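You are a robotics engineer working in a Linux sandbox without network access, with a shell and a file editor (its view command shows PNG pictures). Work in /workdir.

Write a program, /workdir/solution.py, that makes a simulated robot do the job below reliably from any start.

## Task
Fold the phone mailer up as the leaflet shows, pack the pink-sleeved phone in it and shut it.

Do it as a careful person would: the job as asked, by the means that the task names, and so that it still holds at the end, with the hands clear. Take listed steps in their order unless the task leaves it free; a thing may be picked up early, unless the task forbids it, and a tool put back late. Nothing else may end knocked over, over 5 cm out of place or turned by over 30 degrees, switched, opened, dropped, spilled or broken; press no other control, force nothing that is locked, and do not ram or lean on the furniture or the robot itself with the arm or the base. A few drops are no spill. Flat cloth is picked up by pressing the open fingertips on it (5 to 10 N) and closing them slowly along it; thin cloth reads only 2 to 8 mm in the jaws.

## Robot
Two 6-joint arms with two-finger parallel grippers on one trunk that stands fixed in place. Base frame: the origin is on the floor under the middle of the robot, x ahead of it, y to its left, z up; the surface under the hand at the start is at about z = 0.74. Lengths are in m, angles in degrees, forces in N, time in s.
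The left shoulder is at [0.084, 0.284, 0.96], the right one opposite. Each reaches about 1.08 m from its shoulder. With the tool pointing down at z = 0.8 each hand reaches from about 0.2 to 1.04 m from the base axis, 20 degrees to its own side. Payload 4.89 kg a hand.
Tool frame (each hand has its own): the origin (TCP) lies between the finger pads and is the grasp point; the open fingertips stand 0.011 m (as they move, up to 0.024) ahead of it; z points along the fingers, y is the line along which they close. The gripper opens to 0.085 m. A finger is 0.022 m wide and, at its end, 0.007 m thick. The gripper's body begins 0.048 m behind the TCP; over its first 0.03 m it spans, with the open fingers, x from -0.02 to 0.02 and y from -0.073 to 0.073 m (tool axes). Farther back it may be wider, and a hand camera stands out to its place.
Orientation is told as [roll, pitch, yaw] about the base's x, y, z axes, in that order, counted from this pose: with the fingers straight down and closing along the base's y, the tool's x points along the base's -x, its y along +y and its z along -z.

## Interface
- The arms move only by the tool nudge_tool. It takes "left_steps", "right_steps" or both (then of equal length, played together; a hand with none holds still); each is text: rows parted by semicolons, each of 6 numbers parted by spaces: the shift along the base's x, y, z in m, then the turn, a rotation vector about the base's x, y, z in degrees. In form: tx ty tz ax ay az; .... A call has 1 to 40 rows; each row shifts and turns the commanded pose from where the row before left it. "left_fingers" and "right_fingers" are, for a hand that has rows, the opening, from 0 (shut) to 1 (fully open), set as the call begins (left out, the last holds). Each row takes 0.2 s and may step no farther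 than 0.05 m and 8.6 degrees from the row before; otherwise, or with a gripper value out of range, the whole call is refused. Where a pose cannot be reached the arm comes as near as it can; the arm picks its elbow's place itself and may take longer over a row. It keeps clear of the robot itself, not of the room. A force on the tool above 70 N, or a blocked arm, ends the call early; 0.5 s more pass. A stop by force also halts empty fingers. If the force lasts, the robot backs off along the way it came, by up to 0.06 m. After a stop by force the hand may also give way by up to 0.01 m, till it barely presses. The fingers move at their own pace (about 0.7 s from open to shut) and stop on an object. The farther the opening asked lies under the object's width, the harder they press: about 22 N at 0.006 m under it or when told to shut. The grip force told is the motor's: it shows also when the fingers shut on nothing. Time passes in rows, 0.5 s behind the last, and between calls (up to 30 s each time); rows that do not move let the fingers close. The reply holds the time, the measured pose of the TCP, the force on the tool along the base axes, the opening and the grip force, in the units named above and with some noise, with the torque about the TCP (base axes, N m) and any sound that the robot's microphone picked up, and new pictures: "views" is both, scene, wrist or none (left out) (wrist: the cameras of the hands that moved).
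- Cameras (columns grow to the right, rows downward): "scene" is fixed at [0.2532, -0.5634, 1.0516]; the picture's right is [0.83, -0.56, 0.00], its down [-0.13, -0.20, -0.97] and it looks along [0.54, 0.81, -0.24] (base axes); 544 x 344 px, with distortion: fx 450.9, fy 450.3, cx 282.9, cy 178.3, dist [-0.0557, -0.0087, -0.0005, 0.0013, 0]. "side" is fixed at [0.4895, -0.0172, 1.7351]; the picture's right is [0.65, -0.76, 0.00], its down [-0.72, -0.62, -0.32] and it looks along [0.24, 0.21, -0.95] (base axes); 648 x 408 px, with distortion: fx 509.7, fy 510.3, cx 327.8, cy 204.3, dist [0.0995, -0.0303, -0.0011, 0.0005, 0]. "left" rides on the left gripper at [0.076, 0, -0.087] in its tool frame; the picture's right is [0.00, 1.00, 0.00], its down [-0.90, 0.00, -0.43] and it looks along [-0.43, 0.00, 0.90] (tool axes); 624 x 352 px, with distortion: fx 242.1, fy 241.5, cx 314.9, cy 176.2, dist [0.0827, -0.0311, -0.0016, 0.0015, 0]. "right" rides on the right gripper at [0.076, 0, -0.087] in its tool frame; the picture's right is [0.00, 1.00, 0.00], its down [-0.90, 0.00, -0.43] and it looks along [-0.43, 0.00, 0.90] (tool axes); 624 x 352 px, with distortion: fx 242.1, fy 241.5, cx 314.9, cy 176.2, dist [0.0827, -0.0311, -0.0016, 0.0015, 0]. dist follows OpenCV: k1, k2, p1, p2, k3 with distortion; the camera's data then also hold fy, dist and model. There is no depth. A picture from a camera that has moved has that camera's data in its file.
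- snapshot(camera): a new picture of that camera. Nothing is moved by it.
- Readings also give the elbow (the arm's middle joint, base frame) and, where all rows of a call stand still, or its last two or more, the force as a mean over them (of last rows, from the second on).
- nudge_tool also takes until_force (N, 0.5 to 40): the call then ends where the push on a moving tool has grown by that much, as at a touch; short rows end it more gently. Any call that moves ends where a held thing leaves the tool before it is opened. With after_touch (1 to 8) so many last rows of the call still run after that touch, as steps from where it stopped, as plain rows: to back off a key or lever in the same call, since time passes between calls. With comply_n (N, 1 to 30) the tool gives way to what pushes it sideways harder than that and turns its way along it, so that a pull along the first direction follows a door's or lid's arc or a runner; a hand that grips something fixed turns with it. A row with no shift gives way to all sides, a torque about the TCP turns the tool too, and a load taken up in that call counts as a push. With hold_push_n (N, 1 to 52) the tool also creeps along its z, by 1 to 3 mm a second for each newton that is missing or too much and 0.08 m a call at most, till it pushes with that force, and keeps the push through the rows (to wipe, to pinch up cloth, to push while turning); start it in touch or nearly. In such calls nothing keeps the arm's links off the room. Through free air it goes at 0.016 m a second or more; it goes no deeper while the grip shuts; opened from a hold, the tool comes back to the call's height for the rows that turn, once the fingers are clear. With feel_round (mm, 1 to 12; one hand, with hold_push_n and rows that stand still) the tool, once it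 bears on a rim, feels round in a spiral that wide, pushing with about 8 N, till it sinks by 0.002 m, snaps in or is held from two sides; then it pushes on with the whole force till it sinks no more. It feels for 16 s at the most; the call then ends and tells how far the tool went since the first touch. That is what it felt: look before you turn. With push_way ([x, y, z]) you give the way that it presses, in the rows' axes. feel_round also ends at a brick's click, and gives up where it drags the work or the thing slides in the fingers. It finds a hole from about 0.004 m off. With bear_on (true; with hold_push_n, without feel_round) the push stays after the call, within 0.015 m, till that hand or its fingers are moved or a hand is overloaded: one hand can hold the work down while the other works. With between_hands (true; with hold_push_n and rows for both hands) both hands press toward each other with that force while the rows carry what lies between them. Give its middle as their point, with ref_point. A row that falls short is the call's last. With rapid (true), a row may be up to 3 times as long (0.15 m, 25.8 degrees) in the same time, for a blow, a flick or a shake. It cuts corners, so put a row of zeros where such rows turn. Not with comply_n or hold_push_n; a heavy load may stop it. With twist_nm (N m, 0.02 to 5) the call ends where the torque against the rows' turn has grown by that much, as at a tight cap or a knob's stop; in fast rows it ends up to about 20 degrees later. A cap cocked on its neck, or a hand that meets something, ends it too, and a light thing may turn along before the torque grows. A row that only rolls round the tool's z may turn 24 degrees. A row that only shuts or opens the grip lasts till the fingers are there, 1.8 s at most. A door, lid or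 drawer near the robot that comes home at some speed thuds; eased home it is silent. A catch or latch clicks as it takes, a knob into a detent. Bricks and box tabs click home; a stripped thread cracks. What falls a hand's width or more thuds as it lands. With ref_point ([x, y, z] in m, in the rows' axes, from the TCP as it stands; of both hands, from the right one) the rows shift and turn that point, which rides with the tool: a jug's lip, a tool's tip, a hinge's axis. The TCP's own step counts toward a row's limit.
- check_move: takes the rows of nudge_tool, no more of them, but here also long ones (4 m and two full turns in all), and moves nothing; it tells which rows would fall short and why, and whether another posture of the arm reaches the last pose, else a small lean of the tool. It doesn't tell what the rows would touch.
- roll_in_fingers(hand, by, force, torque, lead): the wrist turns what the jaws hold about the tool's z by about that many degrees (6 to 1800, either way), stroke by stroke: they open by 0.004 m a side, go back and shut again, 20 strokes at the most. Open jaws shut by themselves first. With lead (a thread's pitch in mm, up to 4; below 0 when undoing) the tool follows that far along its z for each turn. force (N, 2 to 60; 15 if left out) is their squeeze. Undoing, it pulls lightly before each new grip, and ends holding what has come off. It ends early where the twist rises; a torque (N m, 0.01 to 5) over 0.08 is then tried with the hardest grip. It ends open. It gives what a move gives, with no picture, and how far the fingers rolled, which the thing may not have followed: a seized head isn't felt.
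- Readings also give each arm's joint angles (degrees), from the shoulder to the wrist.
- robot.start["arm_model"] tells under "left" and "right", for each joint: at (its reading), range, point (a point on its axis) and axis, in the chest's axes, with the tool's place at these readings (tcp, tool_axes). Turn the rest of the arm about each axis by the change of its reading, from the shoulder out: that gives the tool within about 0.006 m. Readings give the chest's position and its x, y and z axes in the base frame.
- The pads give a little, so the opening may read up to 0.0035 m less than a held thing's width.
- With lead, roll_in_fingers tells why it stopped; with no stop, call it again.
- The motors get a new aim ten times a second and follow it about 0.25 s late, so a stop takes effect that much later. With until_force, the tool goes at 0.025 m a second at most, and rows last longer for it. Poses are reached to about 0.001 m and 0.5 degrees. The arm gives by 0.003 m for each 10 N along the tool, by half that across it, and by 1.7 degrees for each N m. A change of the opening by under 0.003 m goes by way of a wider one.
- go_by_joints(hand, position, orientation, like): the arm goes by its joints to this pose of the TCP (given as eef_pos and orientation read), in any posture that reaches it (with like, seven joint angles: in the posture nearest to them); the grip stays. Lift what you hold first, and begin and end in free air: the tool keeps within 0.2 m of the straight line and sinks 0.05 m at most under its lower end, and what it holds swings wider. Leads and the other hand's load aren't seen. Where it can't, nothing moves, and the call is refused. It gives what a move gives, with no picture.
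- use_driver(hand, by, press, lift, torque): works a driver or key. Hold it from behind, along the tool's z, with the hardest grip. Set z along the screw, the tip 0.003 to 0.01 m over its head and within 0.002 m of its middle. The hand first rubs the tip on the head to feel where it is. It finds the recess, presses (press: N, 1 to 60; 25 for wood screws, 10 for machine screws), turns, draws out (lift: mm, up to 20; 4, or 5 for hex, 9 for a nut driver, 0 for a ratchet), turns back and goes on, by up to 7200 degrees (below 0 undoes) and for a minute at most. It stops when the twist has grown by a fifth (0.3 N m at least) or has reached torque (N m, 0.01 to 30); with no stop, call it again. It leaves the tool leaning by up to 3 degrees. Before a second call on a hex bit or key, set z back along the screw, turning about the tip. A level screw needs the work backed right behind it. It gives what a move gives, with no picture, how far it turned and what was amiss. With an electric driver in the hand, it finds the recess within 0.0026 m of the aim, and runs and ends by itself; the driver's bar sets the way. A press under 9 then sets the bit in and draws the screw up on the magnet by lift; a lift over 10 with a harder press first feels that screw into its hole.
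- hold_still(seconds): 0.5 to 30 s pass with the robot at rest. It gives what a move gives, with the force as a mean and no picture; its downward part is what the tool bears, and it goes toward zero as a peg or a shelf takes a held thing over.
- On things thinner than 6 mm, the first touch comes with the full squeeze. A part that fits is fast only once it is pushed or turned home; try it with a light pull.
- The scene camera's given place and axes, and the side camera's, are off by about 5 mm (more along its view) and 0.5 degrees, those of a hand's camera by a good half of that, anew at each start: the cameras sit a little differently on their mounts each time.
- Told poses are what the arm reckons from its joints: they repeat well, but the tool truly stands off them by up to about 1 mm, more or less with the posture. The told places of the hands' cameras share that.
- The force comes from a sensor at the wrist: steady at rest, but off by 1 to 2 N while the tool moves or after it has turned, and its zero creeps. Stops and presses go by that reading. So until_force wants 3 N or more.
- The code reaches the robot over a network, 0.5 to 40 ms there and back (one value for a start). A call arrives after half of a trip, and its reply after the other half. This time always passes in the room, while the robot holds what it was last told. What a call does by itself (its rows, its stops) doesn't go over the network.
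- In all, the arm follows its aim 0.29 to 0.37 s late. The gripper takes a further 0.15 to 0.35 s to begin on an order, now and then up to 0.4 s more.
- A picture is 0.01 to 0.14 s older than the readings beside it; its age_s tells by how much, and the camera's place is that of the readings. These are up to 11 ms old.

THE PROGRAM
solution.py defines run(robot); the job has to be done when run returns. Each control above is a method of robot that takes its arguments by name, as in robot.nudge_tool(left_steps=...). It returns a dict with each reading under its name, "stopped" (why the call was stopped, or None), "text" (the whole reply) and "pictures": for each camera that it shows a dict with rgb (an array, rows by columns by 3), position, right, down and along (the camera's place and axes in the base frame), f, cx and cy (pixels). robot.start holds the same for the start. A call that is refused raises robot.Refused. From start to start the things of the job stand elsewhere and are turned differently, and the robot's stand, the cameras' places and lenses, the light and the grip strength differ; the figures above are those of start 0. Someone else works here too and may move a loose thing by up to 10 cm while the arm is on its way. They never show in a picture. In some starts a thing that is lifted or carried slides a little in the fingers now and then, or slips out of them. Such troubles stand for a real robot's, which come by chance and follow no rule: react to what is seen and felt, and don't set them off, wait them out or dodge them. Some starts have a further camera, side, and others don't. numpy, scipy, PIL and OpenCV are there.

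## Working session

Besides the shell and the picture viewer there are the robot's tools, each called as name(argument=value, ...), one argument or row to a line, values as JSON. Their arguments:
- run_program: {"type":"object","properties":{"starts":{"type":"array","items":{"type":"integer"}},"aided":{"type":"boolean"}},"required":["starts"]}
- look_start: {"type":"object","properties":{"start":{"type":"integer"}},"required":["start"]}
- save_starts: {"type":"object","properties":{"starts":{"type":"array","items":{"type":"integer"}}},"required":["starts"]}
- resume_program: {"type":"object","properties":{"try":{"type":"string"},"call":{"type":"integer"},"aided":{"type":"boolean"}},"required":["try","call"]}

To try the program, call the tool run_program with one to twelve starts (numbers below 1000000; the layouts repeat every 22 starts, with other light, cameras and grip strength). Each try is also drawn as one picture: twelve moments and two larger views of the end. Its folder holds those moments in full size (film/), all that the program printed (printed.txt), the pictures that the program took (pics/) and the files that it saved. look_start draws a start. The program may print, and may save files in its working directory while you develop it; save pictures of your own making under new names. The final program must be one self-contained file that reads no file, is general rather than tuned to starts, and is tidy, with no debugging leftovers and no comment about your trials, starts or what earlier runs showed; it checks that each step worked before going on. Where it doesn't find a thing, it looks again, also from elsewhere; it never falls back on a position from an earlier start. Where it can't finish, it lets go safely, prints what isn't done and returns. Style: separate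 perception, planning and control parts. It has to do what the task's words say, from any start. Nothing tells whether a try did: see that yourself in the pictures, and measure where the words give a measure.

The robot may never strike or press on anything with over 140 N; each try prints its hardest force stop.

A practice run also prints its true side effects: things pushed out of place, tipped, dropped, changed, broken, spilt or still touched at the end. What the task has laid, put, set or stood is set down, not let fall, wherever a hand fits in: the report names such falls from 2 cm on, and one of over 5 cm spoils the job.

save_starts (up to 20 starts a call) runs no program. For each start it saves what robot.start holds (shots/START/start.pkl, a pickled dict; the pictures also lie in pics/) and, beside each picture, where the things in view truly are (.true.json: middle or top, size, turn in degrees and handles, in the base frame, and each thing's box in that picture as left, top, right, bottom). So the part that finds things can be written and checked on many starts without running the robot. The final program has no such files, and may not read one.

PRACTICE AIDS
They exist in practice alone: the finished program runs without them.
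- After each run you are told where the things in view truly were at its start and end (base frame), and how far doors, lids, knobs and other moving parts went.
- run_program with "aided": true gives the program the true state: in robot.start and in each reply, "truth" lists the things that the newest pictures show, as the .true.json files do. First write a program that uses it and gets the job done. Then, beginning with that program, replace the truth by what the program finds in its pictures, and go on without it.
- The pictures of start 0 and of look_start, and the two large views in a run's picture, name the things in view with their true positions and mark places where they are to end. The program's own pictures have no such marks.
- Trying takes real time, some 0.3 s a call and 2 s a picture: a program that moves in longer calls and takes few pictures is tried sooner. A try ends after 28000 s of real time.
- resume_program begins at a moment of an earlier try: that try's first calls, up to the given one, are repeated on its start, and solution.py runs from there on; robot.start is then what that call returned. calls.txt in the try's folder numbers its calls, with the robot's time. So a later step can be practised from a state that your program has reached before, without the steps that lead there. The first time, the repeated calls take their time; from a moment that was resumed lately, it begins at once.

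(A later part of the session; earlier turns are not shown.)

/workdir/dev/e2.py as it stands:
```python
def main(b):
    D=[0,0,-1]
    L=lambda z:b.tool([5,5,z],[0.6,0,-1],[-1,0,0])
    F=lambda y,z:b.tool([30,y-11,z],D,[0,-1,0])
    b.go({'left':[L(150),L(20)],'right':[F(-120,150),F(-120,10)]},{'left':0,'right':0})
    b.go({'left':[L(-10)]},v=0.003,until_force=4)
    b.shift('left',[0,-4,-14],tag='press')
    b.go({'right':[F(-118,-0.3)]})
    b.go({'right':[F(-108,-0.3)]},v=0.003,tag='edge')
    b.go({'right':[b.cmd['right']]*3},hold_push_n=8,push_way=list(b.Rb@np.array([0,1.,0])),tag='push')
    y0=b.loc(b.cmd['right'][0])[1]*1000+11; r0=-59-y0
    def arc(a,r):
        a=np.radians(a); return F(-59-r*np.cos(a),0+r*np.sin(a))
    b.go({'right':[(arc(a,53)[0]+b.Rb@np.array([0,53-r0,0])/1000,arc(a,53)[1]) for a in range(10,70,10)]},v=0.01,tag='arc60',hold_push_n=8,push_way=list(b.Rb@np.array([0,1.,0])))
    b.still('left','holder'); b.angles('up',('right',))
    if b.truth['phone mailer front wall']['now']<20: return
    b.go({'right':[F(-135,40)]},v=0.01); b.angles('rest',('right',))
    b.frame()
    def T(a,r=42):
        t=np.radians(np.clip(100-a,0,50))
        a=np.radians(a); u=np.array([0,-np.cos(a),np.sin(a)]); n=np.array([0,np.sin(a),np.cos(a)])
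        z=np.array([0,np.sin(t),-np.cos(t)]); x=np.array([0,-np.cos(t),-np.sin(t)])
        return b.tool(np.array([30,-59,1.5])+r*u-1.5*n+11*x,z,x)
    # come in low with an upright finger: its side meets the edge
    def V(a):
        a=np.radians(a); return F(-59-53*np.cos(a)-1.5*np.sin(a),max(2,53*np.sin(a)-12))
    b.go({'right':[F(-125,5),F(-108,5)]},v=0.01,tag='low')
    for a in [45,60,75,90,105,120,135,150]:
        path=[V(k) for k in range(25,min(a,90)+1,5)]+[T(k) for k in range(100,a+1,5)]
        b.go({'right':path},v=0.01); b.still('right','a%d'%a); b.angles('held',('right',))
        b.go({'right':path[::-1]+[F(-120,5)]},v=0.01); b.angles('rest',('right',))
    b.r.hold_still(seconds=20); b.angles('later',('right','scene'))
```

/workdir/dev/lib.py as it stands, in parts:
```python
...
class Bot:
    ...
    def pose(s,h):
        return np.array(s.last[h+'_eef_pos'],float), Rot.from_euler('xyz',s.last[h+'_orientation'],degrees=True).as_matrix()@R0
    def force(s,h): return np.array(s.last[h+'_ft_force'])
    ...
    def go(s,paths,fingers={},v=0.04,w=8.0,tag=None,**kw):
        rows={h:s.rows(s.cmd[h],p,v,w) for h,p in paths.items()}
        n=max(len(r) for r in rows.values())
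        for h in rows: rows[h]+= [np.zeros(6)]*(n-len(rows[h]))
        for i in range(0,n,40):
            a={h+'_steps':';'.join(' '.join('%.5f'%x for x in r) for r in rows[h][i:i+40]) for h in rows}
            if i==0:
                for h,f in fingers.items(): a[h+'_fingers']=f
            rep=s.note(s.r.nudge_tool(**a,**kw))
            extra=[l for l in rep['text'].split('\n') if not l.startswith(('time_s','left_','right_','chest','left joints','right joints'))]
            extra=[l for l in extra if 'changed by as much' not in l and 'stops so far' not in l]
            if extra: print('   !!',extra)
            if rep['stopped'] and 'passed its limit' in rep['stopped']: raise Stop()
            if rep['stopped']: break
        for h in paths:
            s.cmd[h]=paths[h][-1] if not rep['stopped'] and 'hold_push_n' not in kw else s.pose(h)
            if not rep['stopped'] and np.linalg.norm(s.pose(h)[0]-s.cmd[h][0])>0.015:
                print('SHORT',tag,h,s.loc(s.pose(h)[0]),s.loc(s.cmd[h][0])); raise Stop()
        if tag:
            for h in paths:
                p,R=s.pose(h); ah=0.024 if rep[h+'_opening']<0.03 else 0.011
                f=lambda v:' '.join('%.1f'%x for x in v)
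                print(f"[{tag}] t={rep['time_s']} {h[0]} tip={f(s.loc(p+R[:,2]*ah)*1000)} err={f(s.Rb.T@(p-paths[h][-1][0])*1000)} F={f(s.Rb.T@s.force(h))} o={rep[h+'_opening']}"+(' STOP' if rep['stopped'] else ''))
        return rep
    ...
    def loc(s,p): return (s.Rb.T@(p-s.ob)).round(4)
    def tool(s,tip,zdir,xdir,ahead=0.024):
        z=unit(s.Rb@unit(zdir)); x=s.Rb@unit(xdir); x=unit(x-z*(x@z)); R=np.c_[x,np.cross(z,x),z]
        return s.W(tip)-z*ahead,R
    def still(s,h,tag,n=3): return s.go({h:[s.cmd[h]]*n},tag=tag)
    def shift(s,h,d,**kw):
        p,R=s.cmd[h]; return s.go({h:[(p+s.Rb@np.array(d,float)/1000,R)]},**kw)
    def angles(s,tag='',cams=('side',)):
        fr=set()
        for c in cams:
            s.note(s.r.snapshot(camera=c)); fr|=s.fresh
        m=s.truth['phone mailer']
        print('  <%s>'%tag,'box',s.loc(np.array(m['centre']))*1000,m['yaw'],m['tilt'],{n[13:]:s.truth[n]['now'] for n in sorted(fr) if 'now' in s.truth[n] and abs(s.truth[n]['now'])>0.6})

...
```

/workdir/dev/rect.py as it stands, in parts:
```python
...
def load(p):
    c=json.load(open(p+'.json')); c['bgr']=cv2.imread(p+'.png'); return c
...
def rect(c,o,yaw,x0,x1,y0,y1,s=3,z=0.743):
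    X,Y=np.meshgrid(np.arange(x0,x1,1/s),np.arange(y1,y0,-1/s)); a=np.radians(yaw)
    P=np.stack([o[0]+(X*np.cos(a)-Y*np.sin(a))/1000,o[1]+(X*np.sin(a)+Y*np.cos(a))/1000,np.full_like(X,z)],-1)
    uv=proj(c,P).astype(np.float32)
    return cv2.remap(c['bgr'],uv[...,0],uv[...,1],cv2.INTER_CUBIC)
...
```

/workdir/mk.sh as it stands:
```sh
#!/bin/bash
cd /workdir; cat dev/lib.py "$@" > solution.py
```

run_program(
  starts=[9],
  aided=true,
)

```text
start 9: the program ran to its end; ended at 13 s after 9 calls; force stops 0; side effects: post mailer is still touched; picture: runs/011_start9/film.png
truly, at the start (base frame, m): phone mailer middle [0.719, 0.025, 0.741], turned -92.0 degrees; pink-sleeved phone middle [0.719, 0.349, 0.75], turned 103.0 degrees; phone mailer inside top [0.723, 0.025, 0.743], turned -92.0 degrees; phone mailer right front ear middle [0.63, -0.097, 0.741], turned to -0.0 degrees (shut 90.0, open 0.0); phone mailer front wall middle [0.634, 0.029, 0.741], turned to 0.0 degrees (shut 90.0, open 0.0); phone mailer right outer wall middle [0.714, -0.105, 0.741], turned to -0.0 degrees (shut 90.0, open 0.0); phone mailer right wall top middle [0.712, -0.134, 0.741], turned to 0.0 degrees (shut 90.0, open 0.0); phone mailer right inner wall middle [0.711, -0.164, 0.741], turned to 0.0 degrees (shut 90.0, open 0.0); phone mailer right back ear middle [0.798, -0.104, 0.741], turned to 0.0 degrees (shut 90.0, open 0.0); phone mailer left front ear middle [0.64, 0.155, 0.741], turned to -0.0 degrees (shut 90.0, open 0.0); phone mailer left inner wall middle [0.727, 0.214, 0.741], turned to 0.0 degrees (shut 90.0, open 0.0); phone mailer back wall middle [0.805, 0.022, 0.741], turned to -0.0 degrees (shut 90.0, open 0.0); phone mailer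 left wall top middle [0.726, 0.185, 0.741], turned to 0.0 degrees (shut 90.0, open 0.0); phone mailer left outer wall middle [0.725, 0.155, 0.741], turned to -0.0 degrees (shut 90.0, open 0.0); phone mailer right lid wing middle [0.885, -0.093, 0.741], turned to 0.0 degrees (shut 90.0, open 0.0); phone mailer left back ear middle [0.809, 0.147, 0.741], turned to 0.0 degrees (shut 90.0, open 0.0)
truly, at the end (base frame, m): phone mailer middle [0.719, 0.025, 0.741], turned -92.0 degrees; pink-sleeved phone middle [0.719, 0.349, 0.75], turned 103.0 degrees; phone mailer inside top [0.723, 0.025, 0.743], turned -92.0 degrees; phone mailer front wall middle [0.634, 0.029, 0.742], turned to 0.0 degrees (shut 90.0, open 0.0); phone mailer back wall middle [0.805, 0.022, 0.741], turned to 0.0 degrees (shut 90.0, open 0.0); phone mailer right front ear middle [0.63, -0.097, 0.742], turned to 0.0 degrees (shut 90.0, open 0.0); phone mailer left outer wall middle [0.725, 0.155, 0.741], turned to 0.0 degrees (shut 90.0, open 0.0); phone mailer right outer wall middle [0.714, -0.105, 0.741], turned to 0.0 degrees (shut 90.0, open 0.0); phone mailer left back ear middle [0.809, 0.147, 0.742], turned to 0.0 degrees (shut 90.0, open 0.0); phone mailer left front ear middle [0.64, 0.155, 0.742], turned to 0.0 degrees (shut 90.0, open 0.0); phone mailer left wall top middle [0.726, 0.185, 0.742], turned to -0.0 degrees (shut 90.0, open 0.0); phone mailer right back ear middle [0.798, -0.104, 0.742], turned to 0.0 degrees (shut 90.0, open 0.0); phone mailer lid middle [0.889, 0.018, 0.742], turned to -0.0 degrees (shut 90.0, open 0.0); phone mailer right wall top middle [0.712, -0.134, 0.742], turned to -0.0 degrees (shut 90.0, open 0.0); phone mailer left inner wall middle [0.727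, 0.214, 0.742], turned to -0.0 degrees (shut 90.0, open 0.0); phone mailer right inner wall middle [0.711, -0.164, 0.742], turned to -0.0 degrees (shut 90.0, open 0.0)
truly, parts that move: phone mailer right front ear turns from 90 (shut) to 0 (open) degrees: -0 at the start, -0 to -0 on the way, 0 at the end; phone mailer front wall turns from 90 (shut) to 0 (open) degrees: 0 at the start, 0 to 0 on the way, 0 at the end; phone mailer right outer wall turns from 90 (shut) to 0 (open) degrees: -0 at the start, -0 to -0 on the way, 0 at the end; phone mailer right wall top turns from 90 (shut) to 0 (open) degrees: 0 at the start, 0 to 0 on the way, -0 at the end; phone mailer right inner wall turns from 90 (shut) to 0 (open) degrees: 0 at the start, 0 to 0 on the way, -0 at the end; phone mailer right back ear turns from 90 (shut) to 0 (open) degrees: 0 at the start, 0 to 0 on the way, 0 at the end; phone mailer left front ear turns from 90 (shut) to 0 (open) degrees: -0 at the start, -0 to -0 on the way, 0 at the end; phone mailer left inner wall turns from 90 (shut) to 0 (open) degrees: 0 at the start, 0 to 0 on the way, -0 at the end
[press] t=6.5 l tip=4.3 4.6 8.2 err=-0.3 3.6 13.3 F=0.6 3.7 25.8 o=0.0
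[edge] t=8.8 r tip=29.5 -122.7 0.3 err=-0.5 -3.5 0.6 F=-0.6 -7.9 3.1 o=0.0
[push] t=10.0 r tip=29.5 -122.7 0.3 err=-0.5 -3.5 0.6 F=-0.4 -8.3 3.3 o=0.0
[arc60] t=11.8 r tip=30.3 -96.0 45.9 err=0.4 -0.2 0.0 F=-0.1 -0.6 -0.1 o=0.0
[holder] t=13.1 l tip=4.3 4.6 8.2 err=-0.3 3.6 13.3 F=0.5 3.7 25.3 o=0.0
  <up> box [0. 0. 1.] -92.0 0 {}
```

```bash
cd /workdir; python3 - <<'E'
s=open('dev/e2.py').read()
a=s.index("    b.go({'right':[F(-108,-0.3)]}"); e=s.index("    b.still('left','holder')")
s=s[:a]+"""    b.go({'right':[F(-106,-0.3)]},v=0.003,tag='edge')
    def arc(a,r):
        a=np.radians(a); return F(-59-r*np.cos(a),0+r*np.sin(a))
    b.go({'right':[arc(a,47+a*0.02) for a in range(10,70,10)]},v=0.01,tag='arc60')
"""+s[e:]
s=s.replace("[45,60,75,90,105,120,135,150]","[60,75,90,105,120,135]")
open('dev/e2.py','w').write(s)
E
./mk.sh dev/e2.py
```

```text
(no output)
```

run_program(
  starts=[9],
  aided=true,
)

```text
start 9: the program ran to its end; ended at 91 s after 44 calls; force stops 0; side effects: post mailer is still touched; post mailer front is still touched; picture: runs/012_start9/film.png
truly, at the start (base frame, m): phone mailer middle [0.719, 0.025, 0.741], turned -92.0 degrees; pink-sleeved phone middle [0.719, 0.349, 0.75], turned 103.0 degrees; phone mailer inside top [0.723, 0.025, 0.743], turned -92.0 degrees; phone mailer right front ear middle [0.63, -0.097, 0.741], turned to -0.0 degrees (shut 90.0, open 0.0); phone mailer front wall middle [0.634, 0.029, 0.741], turned to 0.0 degrees (shut 90.0, open 0.0); phone mailer right outer wall middle [0.714, -0.105, 0.741], turned to -0.0 degrees (shut 90.0, open 0.0); phone mailer right wall top middle [0.712, -0.134, 0.741], turned to 0.0 degrees (shut 90.0, open 0.0); phone mailer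 right inner wall middle [0.711, -0.164, 0.741], turned to 0.0 degrees (shut 90.0, open 0.0); phone mailer right back ear middle [0.798, -0.104, 0.741], turned to 0.0 degrees (shut 90.0, open 0.0); phone mailer left front ear middle [0.64, 0.155, 0.741], turned to -0.0 degrees (shut 90.0, open 0.0); phone mailer left inner wall middle [0.727, 0.214, 0.741], turned to 0.0 degrees (shut 90.0, open 0.0); phone mailer back wall middle [0.805, 0.022, 0.741], turned to -0.0 degrees (shut 90.0, open 0.0); phone mailer left wall top middle [0.726, 0.185, 0.741], turned to 0.0 degrees (shut 90.0, open 0.0); phone mailer left outer wall middle [0.725, 0.155, 0.741], turned to -0.0 degrees (shut 90.0, open 0.0); phone mailer right lid wing middle [0.885, -0.093, 0.741], turned to 0.0 degrees (shut 90.0, open 0.0); phone mailer left back ear middle [0.809, 0.147, 0.741], turned to 0.0 degrees (shut 90.0, open 0.0)
truly, at the end (base frame, m): phone mailer middle [0.719, 0.025, 0.741], turned -92.0 degrees; pink-sleeved phone middle [0.719, 0.349, 0.75], turned 103.0 degrees; phone mailer inside top [0.723, 0.025, 0.743], turned -92.0 degrees; phone mailer front wall middle [0.675, 0.027, 0.763], turned to 125.6 degrees (shut 90.0, open 0.0); phone mailer back wall middle [0.804, 0.023, 0.742], turned to 0.0 degrees (shut 90.0, open 0.0); phone mailer left outer wall middle [0.723, 0.155, 0.742], turned to 0.2 degrees (shut 90.0, open 0.0); phone mailer left front ear middle [0.679, 0.153, 0.762], turned to 0.0 degrees (shut 90.0, open 0.0); phone mailer right front ear middle [0.67, -0.099, 0.762], turned to 0.0 degrees (shut 90.0, open 0.0); phone mailer right outer wall middle [0.715, -0.104, 0.742], turned to 0.0 degrees (shut 90.0, open 0.0); phone mailer left back ear middle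 [0.807, 0.148, 0.742], turned to 0.0 degrees (shut 90.0, open 0.0); phone mailer left wall top middle [0.724, 0.185, 0.742], turned to -0.0 degrees (shut 90.0, open 0.0); phone mailer right back ear middle [0.799, -0.103, 0.742], turned to 0.0 degrees (shut 90.0, open 0.0); phone mailer lid middle [0.888, 0.02, 0.742], turned to -0.0 degrees (shut 90.0, open 0.0); phone mailer right wall top middle [0.714, -0.134, 0.742], turned to -0.0 degrees (shut 90.0, open 0.0); phone mailer left inner wall middle [0.725, 0.215, 0.742], turned to -0.0 degrees (shut 90.0, open 0.0); phone mailer left lid wing middle [0.894, 0.131, 0.742], turned to -0.0 degrees (shut 90.0, open 0.0)
truly, parts that move: phone mailer right front ear turns from 90 (shut) to 0 (open) degrees: -0 at the start, -0 to -0 on the way, 0 at the end; phone mailer front wall turns from 90 (shut) to 0 (open) degrees: 0 at the start, 0 to 126.3 on the way, 125.6 at the end; phone mailer right outer wall turns from 90 (shut) to 0 (open) degrees: -0 at the start, -0 to -0 on the way, 0 at the end; phone mailer right wall top turns from 90 (shut) to 0 (open) degrees: 0 at the start, 0 to 0 on the way, -0 at the end; phone mailer right inner wall turns from 90 (shut) to 0 (open) degrees: 0 at the start, 0 to 0 on the way, -0 at the end; phone mailer right back ear turns from 90 (shut) to 0 (open) degrees: 0 at the start, 0 to 0 on the way, 0 at the end; phone mailer left front ear turns from 90 (shut) to 0 (open) degrees: -0 at the start, -0 to -0 on the way, 0 at the end; phone mailer left inner wall turns from 90 (shut) to 0 (open) degrees: 0 at the start, 0 to 0 on the way, -0 at the end
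[press] t=6.5 l tip=4.2 4.6 8.2 err=-0.3 3.6 13.3 F=1.2 3.4 25.7 o=0.0
[edge] t=8.7 r tip=29.4 -122.7 0.5 err=-0.5 -5.3 0.8 F=-0.0 -13.5 2.0 o=0.0
[arc60] t=10.6 r tip=30.3 -98.5 45.2 err=0.3 -4.2 3.5 F=3.1 -12.2 8.5 o=0.0
[holder] t=11.8 l tip=4.1 5.1 8.2 err=-0.4 4.0 13.3 F=0.7 6.4 24.1 o=0.0
  <up> box [-0.  1.  1.] -92.0 0 {'front wall': 57.3}
  <rest> box [-0.  1.  1.] -92.0 0 {'front wall': 27.0}
[low] t=15.5 r tip=29.9 -118.9 5.1 err=-0.0 0.2 0.1 F=0.3 -0.3 0.1 o=0.0
[a60] t=18.9 r tip=29.9 -100.0 34.3 err=-0.1 -2.1 0.4 F=1.5 -5.8 0.8 o=0.0
  <held> box [0. 0. 1.] -92.0 0 {'front wall': 56.9}
  <rest> box [0. 0. 1.] -92.0 0 {'front wall': 29.7}
[a75] t=25.9 r tip=29.7 -86.8 40.5 err=-0.3 -1.5 1.3 F=0.9 -5.5 2.5 o=0.0
  <held> box [0. 0. 1.] -92.0 0 {'front wall': 73.1}
  <rest> box [0. 0. 1.] -92.0 0 {'front wall': 37.2}
[a90] t=34.2 r tip=29.6 -72.2 42.3 err=-0.4 -0.6 1.3 F=0.2 -4.7 1.9 o=0.0
  <held> box [0. 0. 1.] -92.0 0 {'front wall': 89.5}
  <rest> box [0. 0. 1.] -92.0 0 {'front wall': 46.5}
[a105] t=43.3 r tip=29.8 -63.0 41.9 err=-0.2 -2.2 -0.6 F=-0.2 -5.5 -1.1 o=0.0
  <held> box [0. 0. 1.] -92.0 0 {'front wall': 102.6}
  <rest> box [0. 0. 1.] -92.0 0 {'front wall': 54.5}
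[a120] t=53.4 r tip=29.6 -52.0 38.6 err=-0.4 -1.6 -0.0 F=-0.0 -5.3 1.6 o=0.0
  <held> box [0. 0. 1.] -92.0 0 {'front wall': 118.2}
  <rest> box [0. 0. 1.] -92.0 0 {'front wall': 63.9}
[a135] t=64.8 r tip=29.5 -46.7 35.9 err=-0.5 -5.0 3.6 F=2.6 -16.4 9.2 o=0.0
  <held> box [0. 0. 1.] -92.0 0 {'front wall': 126.3}
  <rest> box [ 0. -1.  1.] -92.0 0 {'front wall': 126.0}
  <later> box [ 0. -1.  1.] -92.0 0 {'front wall': 125.6}
```

```bash
cd /workdir; cat > dev/e2.py <<'E'
def main(b):
    D=[0,0,-1]
    L=lambda y,z:b.tool([5,y,z],[0.6,0,-1],[0,1,0])
    F=lambda y,z:b.tool([30,y-11,z],D,[0,-1,0])
    Lr=lambda y,z:b.tool([5,y,z],[0.6,0,-1],[-1,0,0])
    b.go({'left':[Lr(5,150),Lr(5,20)],'right':[F(-120,150),F(-120,10)]},{'left':0,'right':0})
    b.go({'left':[Lr(5,-10)]},v=0.003,until_force=4)
    b.shift('left',[0,-4,-14],tag='press')
    b.go({'right':[F(-118,-0.3)]})
    b.go({'right':[F(-106,-0.3)]},v=0.003,tag='edge')
    def arc(a,r):
        a=np.radians(a); return F(-59-r*np.cos(a),0+r*np.sin(a))
    b.go({'right':[arc(a,47+a*0.02) for a in range(10,70,10)]},v=0.01,tag='arc60')
    b.go({'right':[F(-135,40)]},v=0.01); b.angles('rest',('right',))
    b.go({'left':[Lr(5,30),Lr(45,30),Lr(45,12)]})
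    b.go({'left':[Lr(45,-10)]},v=0.003,until_force=4)
    b.shift('left',[0,-2,-8],tag='press')
    def T(a,r=44):
        a=np.radians(a); u=np.array([0,-np.cos(a),np.sin(a)]); n=np.array([0,np.sin(a),np.cos(a)])
        q=np.array([30,-59,1.5])+r*u-1.5*n; return F(q[1],q[2])
    def V(a):
        a=np.radians(a); return F(-59-53*np.cos(a)-1.5*np.sin(a),max(2,53*np.sin(a)-10))
    b.go({'right':[F(-125,5),F(-108,5)]},v=0.01)
    for a,t in [(120,0),(120,0),(120,25),(150,0),(165,0),(175,0),(175,25)]:
        path=[V(k) for k in range(30,91,10)]+[T(k) for k in range(100,a+1,5)]
        b.go({'right':path},v=0.015,tag='a%d'%a)
        if t: b.r.hold_still(seconds=t); b.still('right','after hold')
        b.angles('held',('right',))
        b.go({'right':path[::-2]+[F(-120,15)]},v=0.015); b.angles('rest',('right',))
    b.r.hold_still(seconds=30); b.angles('later',('right','scene'))
E
./mk.sh dev/e2.py
```

```text
(no output)
```

run_program(
  starts=[9],
  aided=true,
)

```text
start 9: the program ran to its end; ended at 154 s after 47 calls; force stops 0; side effects: post mailer is still touched; picture: runs/013_start9/film.png
truly, at the start (base frame, m): phone mailer middle [0.719, 0.025, 0.741], turned -92.0 degrees; pink-sleeved phone middle [0.719, 0.349, 0.75], turned 103.0 degrees; phone mailer inside top [0.723, 0.025, 0.743], turned -92.0 degrees; phone mailer right front ear middle [0.63, -0.097, 0.741], turned to -0.0 degrees (shut 90.0, open 0.0); phone mailer front wall middle [0.634, 0.029, 0.741], turned to 0.0 degrees (shut 90.0, open 0.0); phone mailer right outer wall middle [0.714, -0.105, 0.741], turned to -0.0 degrees (shut 90.0, open 0.0); phone mailer right wall top middle [0.712, -0.134, 0.741], turned to 0.0 degrees (shut 90.0,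 open 0.0); phone mailer right inner wall middle [0.711, -0.164, 0.741], turned to 0.0 degrees (shut 90.0, open 0.0); phone mailer right back ear middle [0.798, -0.104, 0.741], turned to 0.0 degrees (shut 90.0, open 0.0); phone mailer left front ear middle [0.64, 0.155, 0.741], turned to -0.0 degrees (shut 90.0, open 0.0); phone mailer left inner wall middle [0.727, 0.214, 0.741], turned to 0.0 degrees (shut 90.0, open 0.0); phone mailer back wall middle [0.805, 0.022, 0.741], turned to -0.0 degrees (shut 90.0, open 0.0); phone mailer left wall top middle [0.726, 0.185, 0.741], turned to 0.0 degrees (shut 90.0, open 0.0); phone mailer left outer wall middle [0.725, 0.155, 0.741], turned to -0.0 degrees (shut 90.0, open 0.0); phone mailer right lid wing middle [0.885, -0.093, 0.741], turned to 0.0 degrees (shut 90.0, open 0.0); phone mailer left back ear middle [0.809, 0.147, 0.741], turned to 0.0 degrees (shut 90.0, open 0.0)
truly, at the end (base frame, m): phone mailer middle [0.719, 0.025, 0.741], turned -92.0 degrees; pink-sleeved phone middle [0.719, 0.349, 0.75], turned 103.0 degrees; phone mailer inside top [0.723, 0.025, 0.743], turned -92.0 degrees; phone mailer back wall middle [0.805, 0.023, 0.742], turned to 0.1 degrees (shut 90.0, open 0.0); phone mailer front wall middle [0.634, 0.028, 0.742], turned to 0.8 degrees (shut 90.0, open 0.0); phone mailer right front ear middle [0.631, -0.097, 0.742], turned to -0.0 degrees (shut 90.0, open 0.0); phone mailer left back ear middle [0.808, 0.148, 0.742], turned to 0.0 degrees (shut 90.0, open 0.0); phone mailer lid middle [0.889, 0.02, 0.742], turned to -0.1 degrees (shut 90.0, open 0.0); phone mailer left outer wall middle [0.724, 0.155, 0.742], turned to 0.5 degrees (shut 90.0, open 0.0); phone mailer right back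 ear middle [0.799, -0.103, 0.742], turned to 0.2 degrees (shut 90.0, open 0.0); phone mailer right outer wall middle [0.715, -0.104, 0.742], turned to 0.1 degrees (shut 90.0, open 0.0); phone mailer left wall top middle [0.725, 0.185, 0.742], turned to -0.0 degrees (shut 90.0, open 0.0); phone mailer left lid wing middle [0.894, 0.131, 0.742], turned to -0.0 degrees (shut 90.0, open 0.0); phone mailer left front ear middle [0.64, 0.154, 0.742], turned to -0.0 degrees (shut 90.0, open 0.0); phone mailer right wall top middle [0.714, -0.134, 0.742], turned to -0.0 degrees (shut 90.0, open 0.0); phone mailer right lid wing middle [0.887, -0.092, 0.742], turned to -0.0 degrees (shut 90.0, open 0.0)
truly, parts that move: phone mailer right front ear turns from 90 (shut) to 0 (open) degrees: -0 at the start, -0 to -0 on the way, -0 at the end; phone mailer front wall turns from 90 (shut) to 0 (open) degrees: 0 at the start, 0 to 0.8 on the way, 0.8 at the end; phone mailer right outer wall turns from 90 (shut) to 0 (open) degrees: -0 at the start, -0 to 0.2 on the way, 0.1 at the end; phone mailer right wall top turns from 90 (shut) to 0 (open) degrees: 0 at the start, 0 to 0 on the way, -0 at the end; phone mailer right inner wall turns from 90 (shut) to 0 (open) degrees: 0 at the start, 0 to 0 on the way, -0 at the end; phone mailer right back ear turns from 90 (shut) to 0 (open) degrees: 0 at the start, 0 to 0.2 on the way, 0.2 at the end; phone mailer left front ear turns from 90 (shut) to 0 (open) degrees: -0 at the start, -0 to -0 on the way, -0 at the end; phone mailer left inner wall turns from 90 (shut) to 0 (open) degrees: 0 at the start, 0 to 0 on the way, -0 at the end
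[press] t=6.5 l tip=4.3 4.6 8.2 err=-0.4 3.6 13.3 F=0.7 3.4 26.4 o=0.0
[edge] t=8.7 r tip=29.9 -122.7 0.3 err=-0.1 -5.3 0.6 F=-0.2 -13.5 2.2 o=0.0
[arc60] t=10.6 r tip=29.7 -94.5 42.1 err=-0.3 -0.4 0.4 F=0.1 -0.7 -0.4 o=0.0
  <rest> box [-0.1  2.   1. ] -92.0 0 {}
[press] t=15.7 l tip=5.1 44.5 8.3 err=-0.2 1.8 7.6 F=-0.4 2.2 14.4 o=0.0
[a120] t=20.5 r tip=29.9 -49.7 40.4 err=-0.0 -0.4 0.0 F=0.0 -0.3 0.4 o=0.0
  <held> box [-0.  1.  1.] -92.0 0 {'front wall': 0.7}
  <rest> box [-0.  1.  1.] -92.0 0 {'front wall': 0.7}
[a120] t=26.4 r tip=29.6 -49.4 40.6 err=-0.4 -0.1 0.2 F=0.4 -0.3 0.3 o=0.0
  <held> box [-0.  1.  1.] -92.0 0 {'front wall': 0.7}
  <rest> box [-0.  1.  1.] -92.0 0 {'front wall': 0.7}
[a120] t=32.3 r tip=29.5 -49.4 40.7 err=-0.5 -0.1 0.3 F=-0.1 -0.3 0.1 o=0.0
[after hold] t=59.0 r tip=29.5 -49.3 40.9 err=-0.5 -0.0 0.5 F=0.1 -0.3 -0.1 o=0.0
  <held> box [-0.  1.  1.] -92.0 0 {'front wall': 0.7}
  <rest> box [-0.  1.  1.] -92.0 0 {'front wall': 0.7}
[a150] t=66.1 r tip=30.3 -33.1 25.2 err=0.4 -0.4 0.4 F=-0.3 -0.2 -0.2 o=0.0
  <held> box [-0.  1.  1.] -92.0 0 {'front wall': 0.7}
  <rest> box [-0.  1.  1.] -92.0 0 {'front wall': 0.7}
[a165] t=74.4 r tip=30.4 -27.9 15.4 err=0.5 0.0 1.1 F=0.1 -0.7 0.4 o=0.0
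  <held> box [-0.  1.  1.] -92.0 0 {'front wall': 0.7}
  <rest> box [-0.  1.  1.] -92.0 0 {'front wall': 0.7}
[a175] t=83.3 r tip=30.4 -26.3 8.0 err=0.4 0.0 1.2 F=0.1 -0.5 0.3 o=0.0
  <held> box [-0.  1.  1.] -92.0 0 {'front wall': 0.7}
  <rest> box [-0.  1.  1.] -92.0 0 {'front wall': 0.7}
[a175] t=92.4 r tip=30.5 -25.9 8.1 err=0.5 0.4 1.3 F=-0.2 -0.1 0.4 o=0.0
[after hold] t=119.1 r tip=30.4 -26.0 8.0 err=0.4 0.3 1.2 F=0.0 -0.2 0.1 o=0.0
  <held> box [0. 0. 1.] -92.0 0 {'front wall': 0.8}
  <rest> box [0. 0. 1.] -92.0 0 {'front wall': 0.8}
  <later> box [0. 0. 1.] -92.0 0 {'front wall': 0.8}
```

```bash
cd /workdir; cat > dev/e2.py <<'E'
def main(b):
    D=[0,0,-1]
    F=lambda y,z,x=30:b.tool([x,y-11,z],D,[0,-1,0])
    Lr=lambda y,z:b.tool([5,y,z],[0.6,0,-1],[-1,0,0])
    b.go({'left':[Lr(5,150),Lr(5,20)],'right':[F(0,150,270),F(0,10,270)]},{'left':0,'right':0})
    b.go({'left':[Lr(5,-10)]},v=0.003,until_force=4)
    b.shift('left',[0,-5,-20],tag='press')
    b.go({'right':[F(0,-3,270)]}); b.shift('right',[20,0,0],v=0.003,tag='pad-table')
    b.go({'right':[F(0,20,290),F(10,20,170),F(10,1,170)]}); b.shift('right',[20,0,0],v=0.003,tag='pad-card')
    b.go({'right':[F(10,30,190),F(-125,30,190),F(-125,30),F(-118,-0.3)]})
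    b.go({'right':[F(-103,-0.3)]},v=0.003,tag='edge')
    def arc(a,r):
        a=np.radians(a); return F(-59-r*np.cos(a),0+r*np.sin(a))
    for a in [5,10,15,20,25,30,40,50,60]:
        b.go({'right':[arc(a,44+a*0.03)]},v=0.01)
        p,R=b.pose('right'); q=b.loc(p+R[:,2]*.024+R[:,0]*-.011)*1000; f=-b.Rb.T@b.force('right'); th=np.arctan2(q[2]-0.3,-59-q[1])
        print('ang %.1f r %.1f N %.1f T %.1f'%(np.degrees(th),np.hypot(q[2],-59-q[1]),f[1]*np.cos(th)-f[2]*np.sin(th),f[1]*np.sin(th)+f[2]*np.cos(th)),b.last['right_orientation'])
    b.go({'right':[F(-135,40)]},v=0.01); b.angles('rest',('right',))
    if b.truth['phone mailer front wall']['now']<15: return
    b.go({'left':[Lr(5,30),Lr(45,30),Lr(45,12)]})
    b.go({'left':[Lr(45,-10)]},v=0.003,until_force=4)
    b.shift('left',[0,-2,-10],tag='press')
    def T(a,r=44):
        a=np.radians(a); u=np.array([0,-np.cos(a),np.sin(a)]); n=np.array([0,np.sin(a),np.cos(a)])
        q=np.array([30,-59,1.5])+r*u-1.5*n; return F(q[1],q[2])
    def V(a):
        a=np.radians(a); return F(-59-53*np.cos(a)-1.5*np.sin(a),max(2,53*np.sin(a)-10))
    b.go({'right':[F(-125,5),F(-108,5)]},v=0.01)
    for a,t in [(120,0),(120,0),(120,25),(150,0),(165,0),(175,0),(175,25)]:
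        path=[V(k) for k in range(30,91,10)]+[T(k) for k in range(100,a+1,5)]
        b.go({'right':path},v=0.015,tag='a%d'%a)
        if t: b.r.hold_still(seconds=t); b.still('right','after hold')
        b.angles('held',('right',))
        b.go({'right':path[::-2]+[F(-120,15)]},v=0.015); b.angles('rest',('right',))
    b.r.hold_still(seconds=30); b.angles('later',('right','scene'))
E
./mk.sh dev/e2.py
```

```text
(no output)
```

run_program(
  starts=[9],
  aided=true,
)

```text
start 9: the program ran to its end; ended at 6 s after 3 calls; force stops 0; side effects: post mailer is still touched; picture: runs/014_start9/film.png
truly, at the start (base frame, m): phone mailer middle [0.719, 0.025, 0.741], turned -92.0 degrees; pink-sleeved phone middle [0.719, 0.349, 0.75], turned 103.0 degrees; phone mailer inside top [0.723, 0.025, 0.743], turned -92.0 degrees; phone mailer right front ear middle [0.63, -0.097, 0.741], turned to -0.0 degrees (shut 90.0, open 0.0); phone mailer front wall middle [0.634, 0.029, 0.741], turned to 0.0 degrees (shut 90.0, open 0.0); phone mailer right outer wall middle [0.714, -0.105, 0.741], turned to -0.0 degrees (shut 90.0, open 0.0); phone mailer right wall top middle [0.712, -0.134, 0.741], turned to 0.0 degrees (shut 90.0, open 0.0); phone mailer right inner wall middle [0.711, -0.164, 0.741], turned to 0.0 degrees (shut 90.0, open 0.0); phone mailer right back ear middle [0.798, -0.104, 0.741], turned to 0.0 degrees (shut 90.0, open 0.0); phone mailer left front ear middle [0.64, 0.155, 0.741], turned to -0.0 degrees (shut 90.0, open 0.0); phone mailer left inner wall middle [0.727, 0.214, 0.741], turned to 0.0 degrees (shut 90.0, open 0.0); phone mailer back wall middle [0.805, 0.022, 0.741], turned to -0.0 degrees (shut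 90.0, open 0.0); phone mailer left wall top middle [0.726, 0.185, 0.741], turned to 0.0 degrees (shut 90.0, open 0.0); phone mailer left outer wall middle [0.725, 0.155, 0.741], turned to -0.0 degrees (shut 90.0, open 0.0); phone mailer right lid wing middle [0.885, -0.093, 0.741], turned to 0.0 degrees (shut 90.0, open 0.0); phone mailer left back ear middle [0.809, 0.147, 0.741], turned to 0.0 degrees (shut 90.0, open 0.0)
truly, at the end (base frame, m): phone mailer middle [0.719, 0.025, 0.741], turned -92.0 degrees; pink-sleeved phone middle [0.719, 0.349, 0.75], turned 103.0 degrees; phone mailer inside top [0.723, 0.025, 0.743], turned -92.0 degrees; phone mailer back wall middle [0.805, 0.022, 0.741], turned to 0.0 degrees (shut 90.0, open 0.0); phone mailer right inner wall middle [0.711, -0.164, 0.742], turned to -0.0 degrees (shut 90.0, open 0.0); phone mailer front wall middle [0.634, 0.029, 0.741], turned to 0.0 degrees (shut 90.0, open 0.0); phone mailer right wall top middle [0.712, -0.134, 0.741], turned to -0.0 degrees (shut 90.0, open 0.0); phone mailer left outer wall middle [0.725, 0.155, 0.741], turned to 0.0 degrees (shut 90.0, open 0.0); phone mailer right outer wall middle [0.714, -0.105, 0.741], turned to 0.0 degrees (shut 90.0, open 0.0); phone mailer left back ear middle [0.809, 0.147, 0.741], turned to 0.0 degrees (shut 90.0, open 0.0); phone mailer left front ear middle [0.64, 0.155, 0.741], turned to 0.0 degrees (shut 90.0, open 0.0); phone mailer left wall top middle [0.726, 0.185, 0.741], turned to -0.0 degrees (shut 90.0, open 0.0); phone mailer right back ear middle [0.798, -0.104, 0.741], turned to 0.0 degrees (shut 90.0, open 0.0); phone mailer right front ear middle [0.63, -0.097, 0.741], turned to 0.0 degrees (shut 90.0, open 0.0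); phone mailer lid middle [0.889, 0.018, 0.742], turned to -0.0 degrees (shut 90.0, open 0.0); phone mailer left inner wall middle [0.727, 0.214, 0.742], turned to -0.0 degrees (shut 90.0, open 0.0)
truly, parts that move: phone mailer right front ear turns from 90 (shut) to 0 (open) degrees: -0 at the start, -0 to -0 on the way, 0 at the end; phone mailer front wall turns from 90 (shut) to 0 (open) degrees: 0 at the start, 0 to 0 on the way, 0 at the end; phone mailer right outer wall turns from 90 (shut) to 0 (open) degrees: -0 at the start, -0 to -0 on the way, 0 at the end; phone mailer right wall top turns from 90 (shut) to 0 (open) degrees: 0 at the start, 0 to 0 on the way, -0 at the end; phone mailer right inner wall turns from 90 (shut) to 0 (open) degrees: 0 at the start, 0 to 0 on the way, -0 at the end; phone mailer right back ear turns from 90 (shut) to 0 (open) degrees: 0 at the start, 0 to 0 on the way, 0 at the end; phone mailer left front ear turns from 90 (shut) to 0 (open) degrees: -0 at the start, -0 to -0 on the way, 0 at the end; phone mailer left inner wall turns from 90 (shut) to 0 (open) degrees: 0 at the start, 0 to 0 on the way, -0 at the end
SHORT press left [-0.0084  0.004   0.0286] [-0.0081 -0.0005  0.0094]
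stopped early
```

```bash
cd /workdir; sed -i 's/-s.cmd\[h\]\[0\])>0.015:/-s.cmd[h][0])>0.012+0.0007*np.linalg.norm(s.force(h)):/' dev/lib.py; grep -n "0.0007" dev/lib.py; ./mk.sh dev/e2.py
```

```text
52:            if not rep['stopped'] and np.linalg.norm(s.pose(h)[0]-s.cmd[h][0])>0.012+0.0007*np.linalg.norm(s.force(h)):
```

run_program(
  starts=[9],
  aided=true,
)

```text
start 9: the program ran to its end; ended at 19 s after 9 calls; force stops 1, the hardest at 70 N; side effects: post mailer is still touched; picture: runs/015_start9/film.png
truly, at the start (base frame, m): phone mailer middle [0.719, 0.025, 0.741], turned -92.0 degrees; pink-sleeved phone middle [0.719, 0.349, 0.75], turned 103.0 degrees; phone mailer inside top [0.723, 0.025, 0.743], turned -92.0 degrees; phone mailer right front ear middle [0.63, -0.097, 0.741], turned to -0.0 degrees (shut 90.0, open 0.0); phone mailer front wall middle [0.634, 0.029, 0.741], turned to 0.0 degrees (shut 90.0, open 0.0); phone mailer right outer wall middle [0.714, -0.105, 0.741], turned to -0.0 degrees (shut 90.0, open 0.0); phone mailer right wall top middle [0.712, -0.134, 0.741], turned to 0.0 degrees (shut 90.0, open 0.0); phone mailer right inner wall middle [0.711, -0.164, 0.741], turned to 0.0 degrees (shut 90.0, open 0.0); phone mailer right back ear middle [0.798, -0.104, 0.741], turned to 0.0 degrees (shut 90.0, open 0.0); phone mailer left front ear middle [0.64, 0.155, 0.741], turned to -0.0 degrees (shut 90.0, open 0.0); phone mailer left inner wall middle [0.727, 0.214, 0.741], turned to 0.0 degrees (shut 90.0, open 0.0); phone mailer back wall middle [0.805, 0.022, 0.741], turned to -0.0 degrees (shut 90.0, open 0.0); phone mailer left wall top middle [0.726, 0.185, 0.741], turned to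 0.0 degrees (shut 90.0, open 0.0); phone mailer left outer wall middle [0.725, 0.155, 0.741], turned to -0.0 degrees (shut 90.0, open 0.0); phone mailer right lid wing middle [0.885, -0.093, 0.741], turned to 0.0 degrees (shut 90.0, open 0.0); phone mailer left back ear middle [0.809, 0.147, 0.741], turned to 0.0 degrees (shut 90.0, open 0.0)
truly, at the end (base frame, m): phone mailer middle [0.724, 0.026, 0.741], turned -91.0 degrees; pink-sleeved phone middle [0.719, 0.349, 0.75], turned 103.0 degrees; phone mailer inside top [0.728, 0.026, 0.743], turned -91.0 degrees; phone mailer front wall middle [0.639, 0.028, 0.742], turned to 0.2 degrees (shut 90.0, open 0.0); phone mailer back wall middle [0.81, 0.024, 0.742], turned to 0.1 degrees (shut 90.0, open 0.0); phone mailer right front ear middle [0.637, -0.098, 0.742], turned to 0.2 degrees (shut 90.0, open 0.0); phone mailer left outer wall middle [0.727, 0.156, 0.742], turned to 0.7 degrees (shut 90.0, open 0.0); phone mailer right outer wall middle [0.721, -0.104, 0.742], turned to 0.2 degrees (shut 90.0, open 0.0); phone mailer left front ear middle [0.643, 0.154, 0.742], turned to 0.0 degrees (shut 90.0, open 0.0); phone mailer left back ear middle [0.811, 0.15, 0.742], turned to 0.0 degrees (shut 90.0, open 0.0); phone mailer left wall top middle [0.728, 0.186, 0.742], turned to -0.0 degrees (shut 90.0, open 0.0); phone mailer right back ear middle [0.805, -0.102, 0.742], turned to 0.2 degrees (shut 90.0, open 0.0); phone mailer right wall top middle [0.72, -0.134, 0.742], turned to -0.2 degrees (shut 90.0, open 0.0); phone mailer lid middle [0.893, 0.022, 0.742], turned to -0.1 degrees (shut 90.0, open 0.0); phone mailer left inner wall middle [0.729, 0.215, 0.742], turned to -0.0 degrees (shut 90.0, open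 0.0); phone mailer right inner wall middle [0.719, -0.163, 0.742], turned to 0.2 degrees (shut 90.0, open 0.0)
truly, parts that move: phone mailer right front ear turns from 90 (shut) to 0 (open) degrees: -0 at the start, -0 to 0.2 on the way, 0.2 at the end; phone mailer front wall turns from 90 (shut) to 0 (open) degrees: 0 at the start, 0 to 0.2 on the way, 0.2 at the end; phone mailer right outer wall turns from 90 (shut) to 0 (open) degrees: -0 at the start, -0 to 0.2 on the way, 0.2 at the end; phone mailer right wall top turns from 90 (shut) to 0 (open) degrees: 0 at the start, -0.2 to 0 on the way, -0.2 at the end; phone mailer right inner wall turns from 90 (shut) to 0 (open) degrees: 0 at the start, 0 to 0.2 on the way, 0.2 at the end; phone mailer right back ear turns from 90 (shut) to 0 (open) degrees: 0 at the start, 0 to 0.2 on the way, 0.2 at the end; phone mailer left front ear turns from 90 (shut) to 0 (open) degrees: -0 at the start, -0 to -0 on the way, 0 at the end; phone mailer left inner wall turns from 90 (shut) to 0 (open) degrees: 0 at the start, 0 to 0 on the way, -0 at the end
[press] t=6.5 l tip=4.3 4.1 8.1 err=-0.3 4.7 19.1 F=0.4 -0.1 38.7 o=0.0
[pad-table] t=9.4 r tip=288.0 -12.1 0.2 err=-1.9 -1.1 3.2 F=-4.2 -1.2 6.5 o=0.0
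[pad-card] t=13.2 r tip=189.0 -1.8 3.3 err=-0.9 -0.8 2.3 F=-2.2 -0.2 3.7 o=0.0
   !! ['stopped in row 5 (left hand): the force on the tool passed its limit at 70 N (the readings are from after the stop); the commanded pose is now the measured one']
stopped early
```

```bash
cd /workdir
cat > tmp/t.py <<'E'
import sys; sys.path.insert(0,'dev')
from rect import *
ims=[]
for s in [0,4,5,6,7,8,11,13,15,18,19,21]:
    c=load(f'shots/{s}/pics/000_side'); k=0.3
    im=rect(c,[0,0],-90,-1100,1100,0,1400,k,0.74)
    P=lambda x,y:(int((1100-y*1000)*k),int((1400-x*1000)*k))
    for y in(0.42,-0.42): cv2.circle(im,P(0.06,y),int(915*k),(0,255,0) if y>0 else (0,0,255),1); cv2.circle(im,P(0.06,y),4,(255,255,255),-1)
    cv2.putText(im,str(s),(5,25),0,0.9,(0,255,255),2); ims.append(im)
cv2.imwrite('tmp/c.png',np.vstack([np.hstack(ims[i:i+3]) for i in range(0,12,3)]))
E
python3 tmp/t.py
```

```text
(no output)
```

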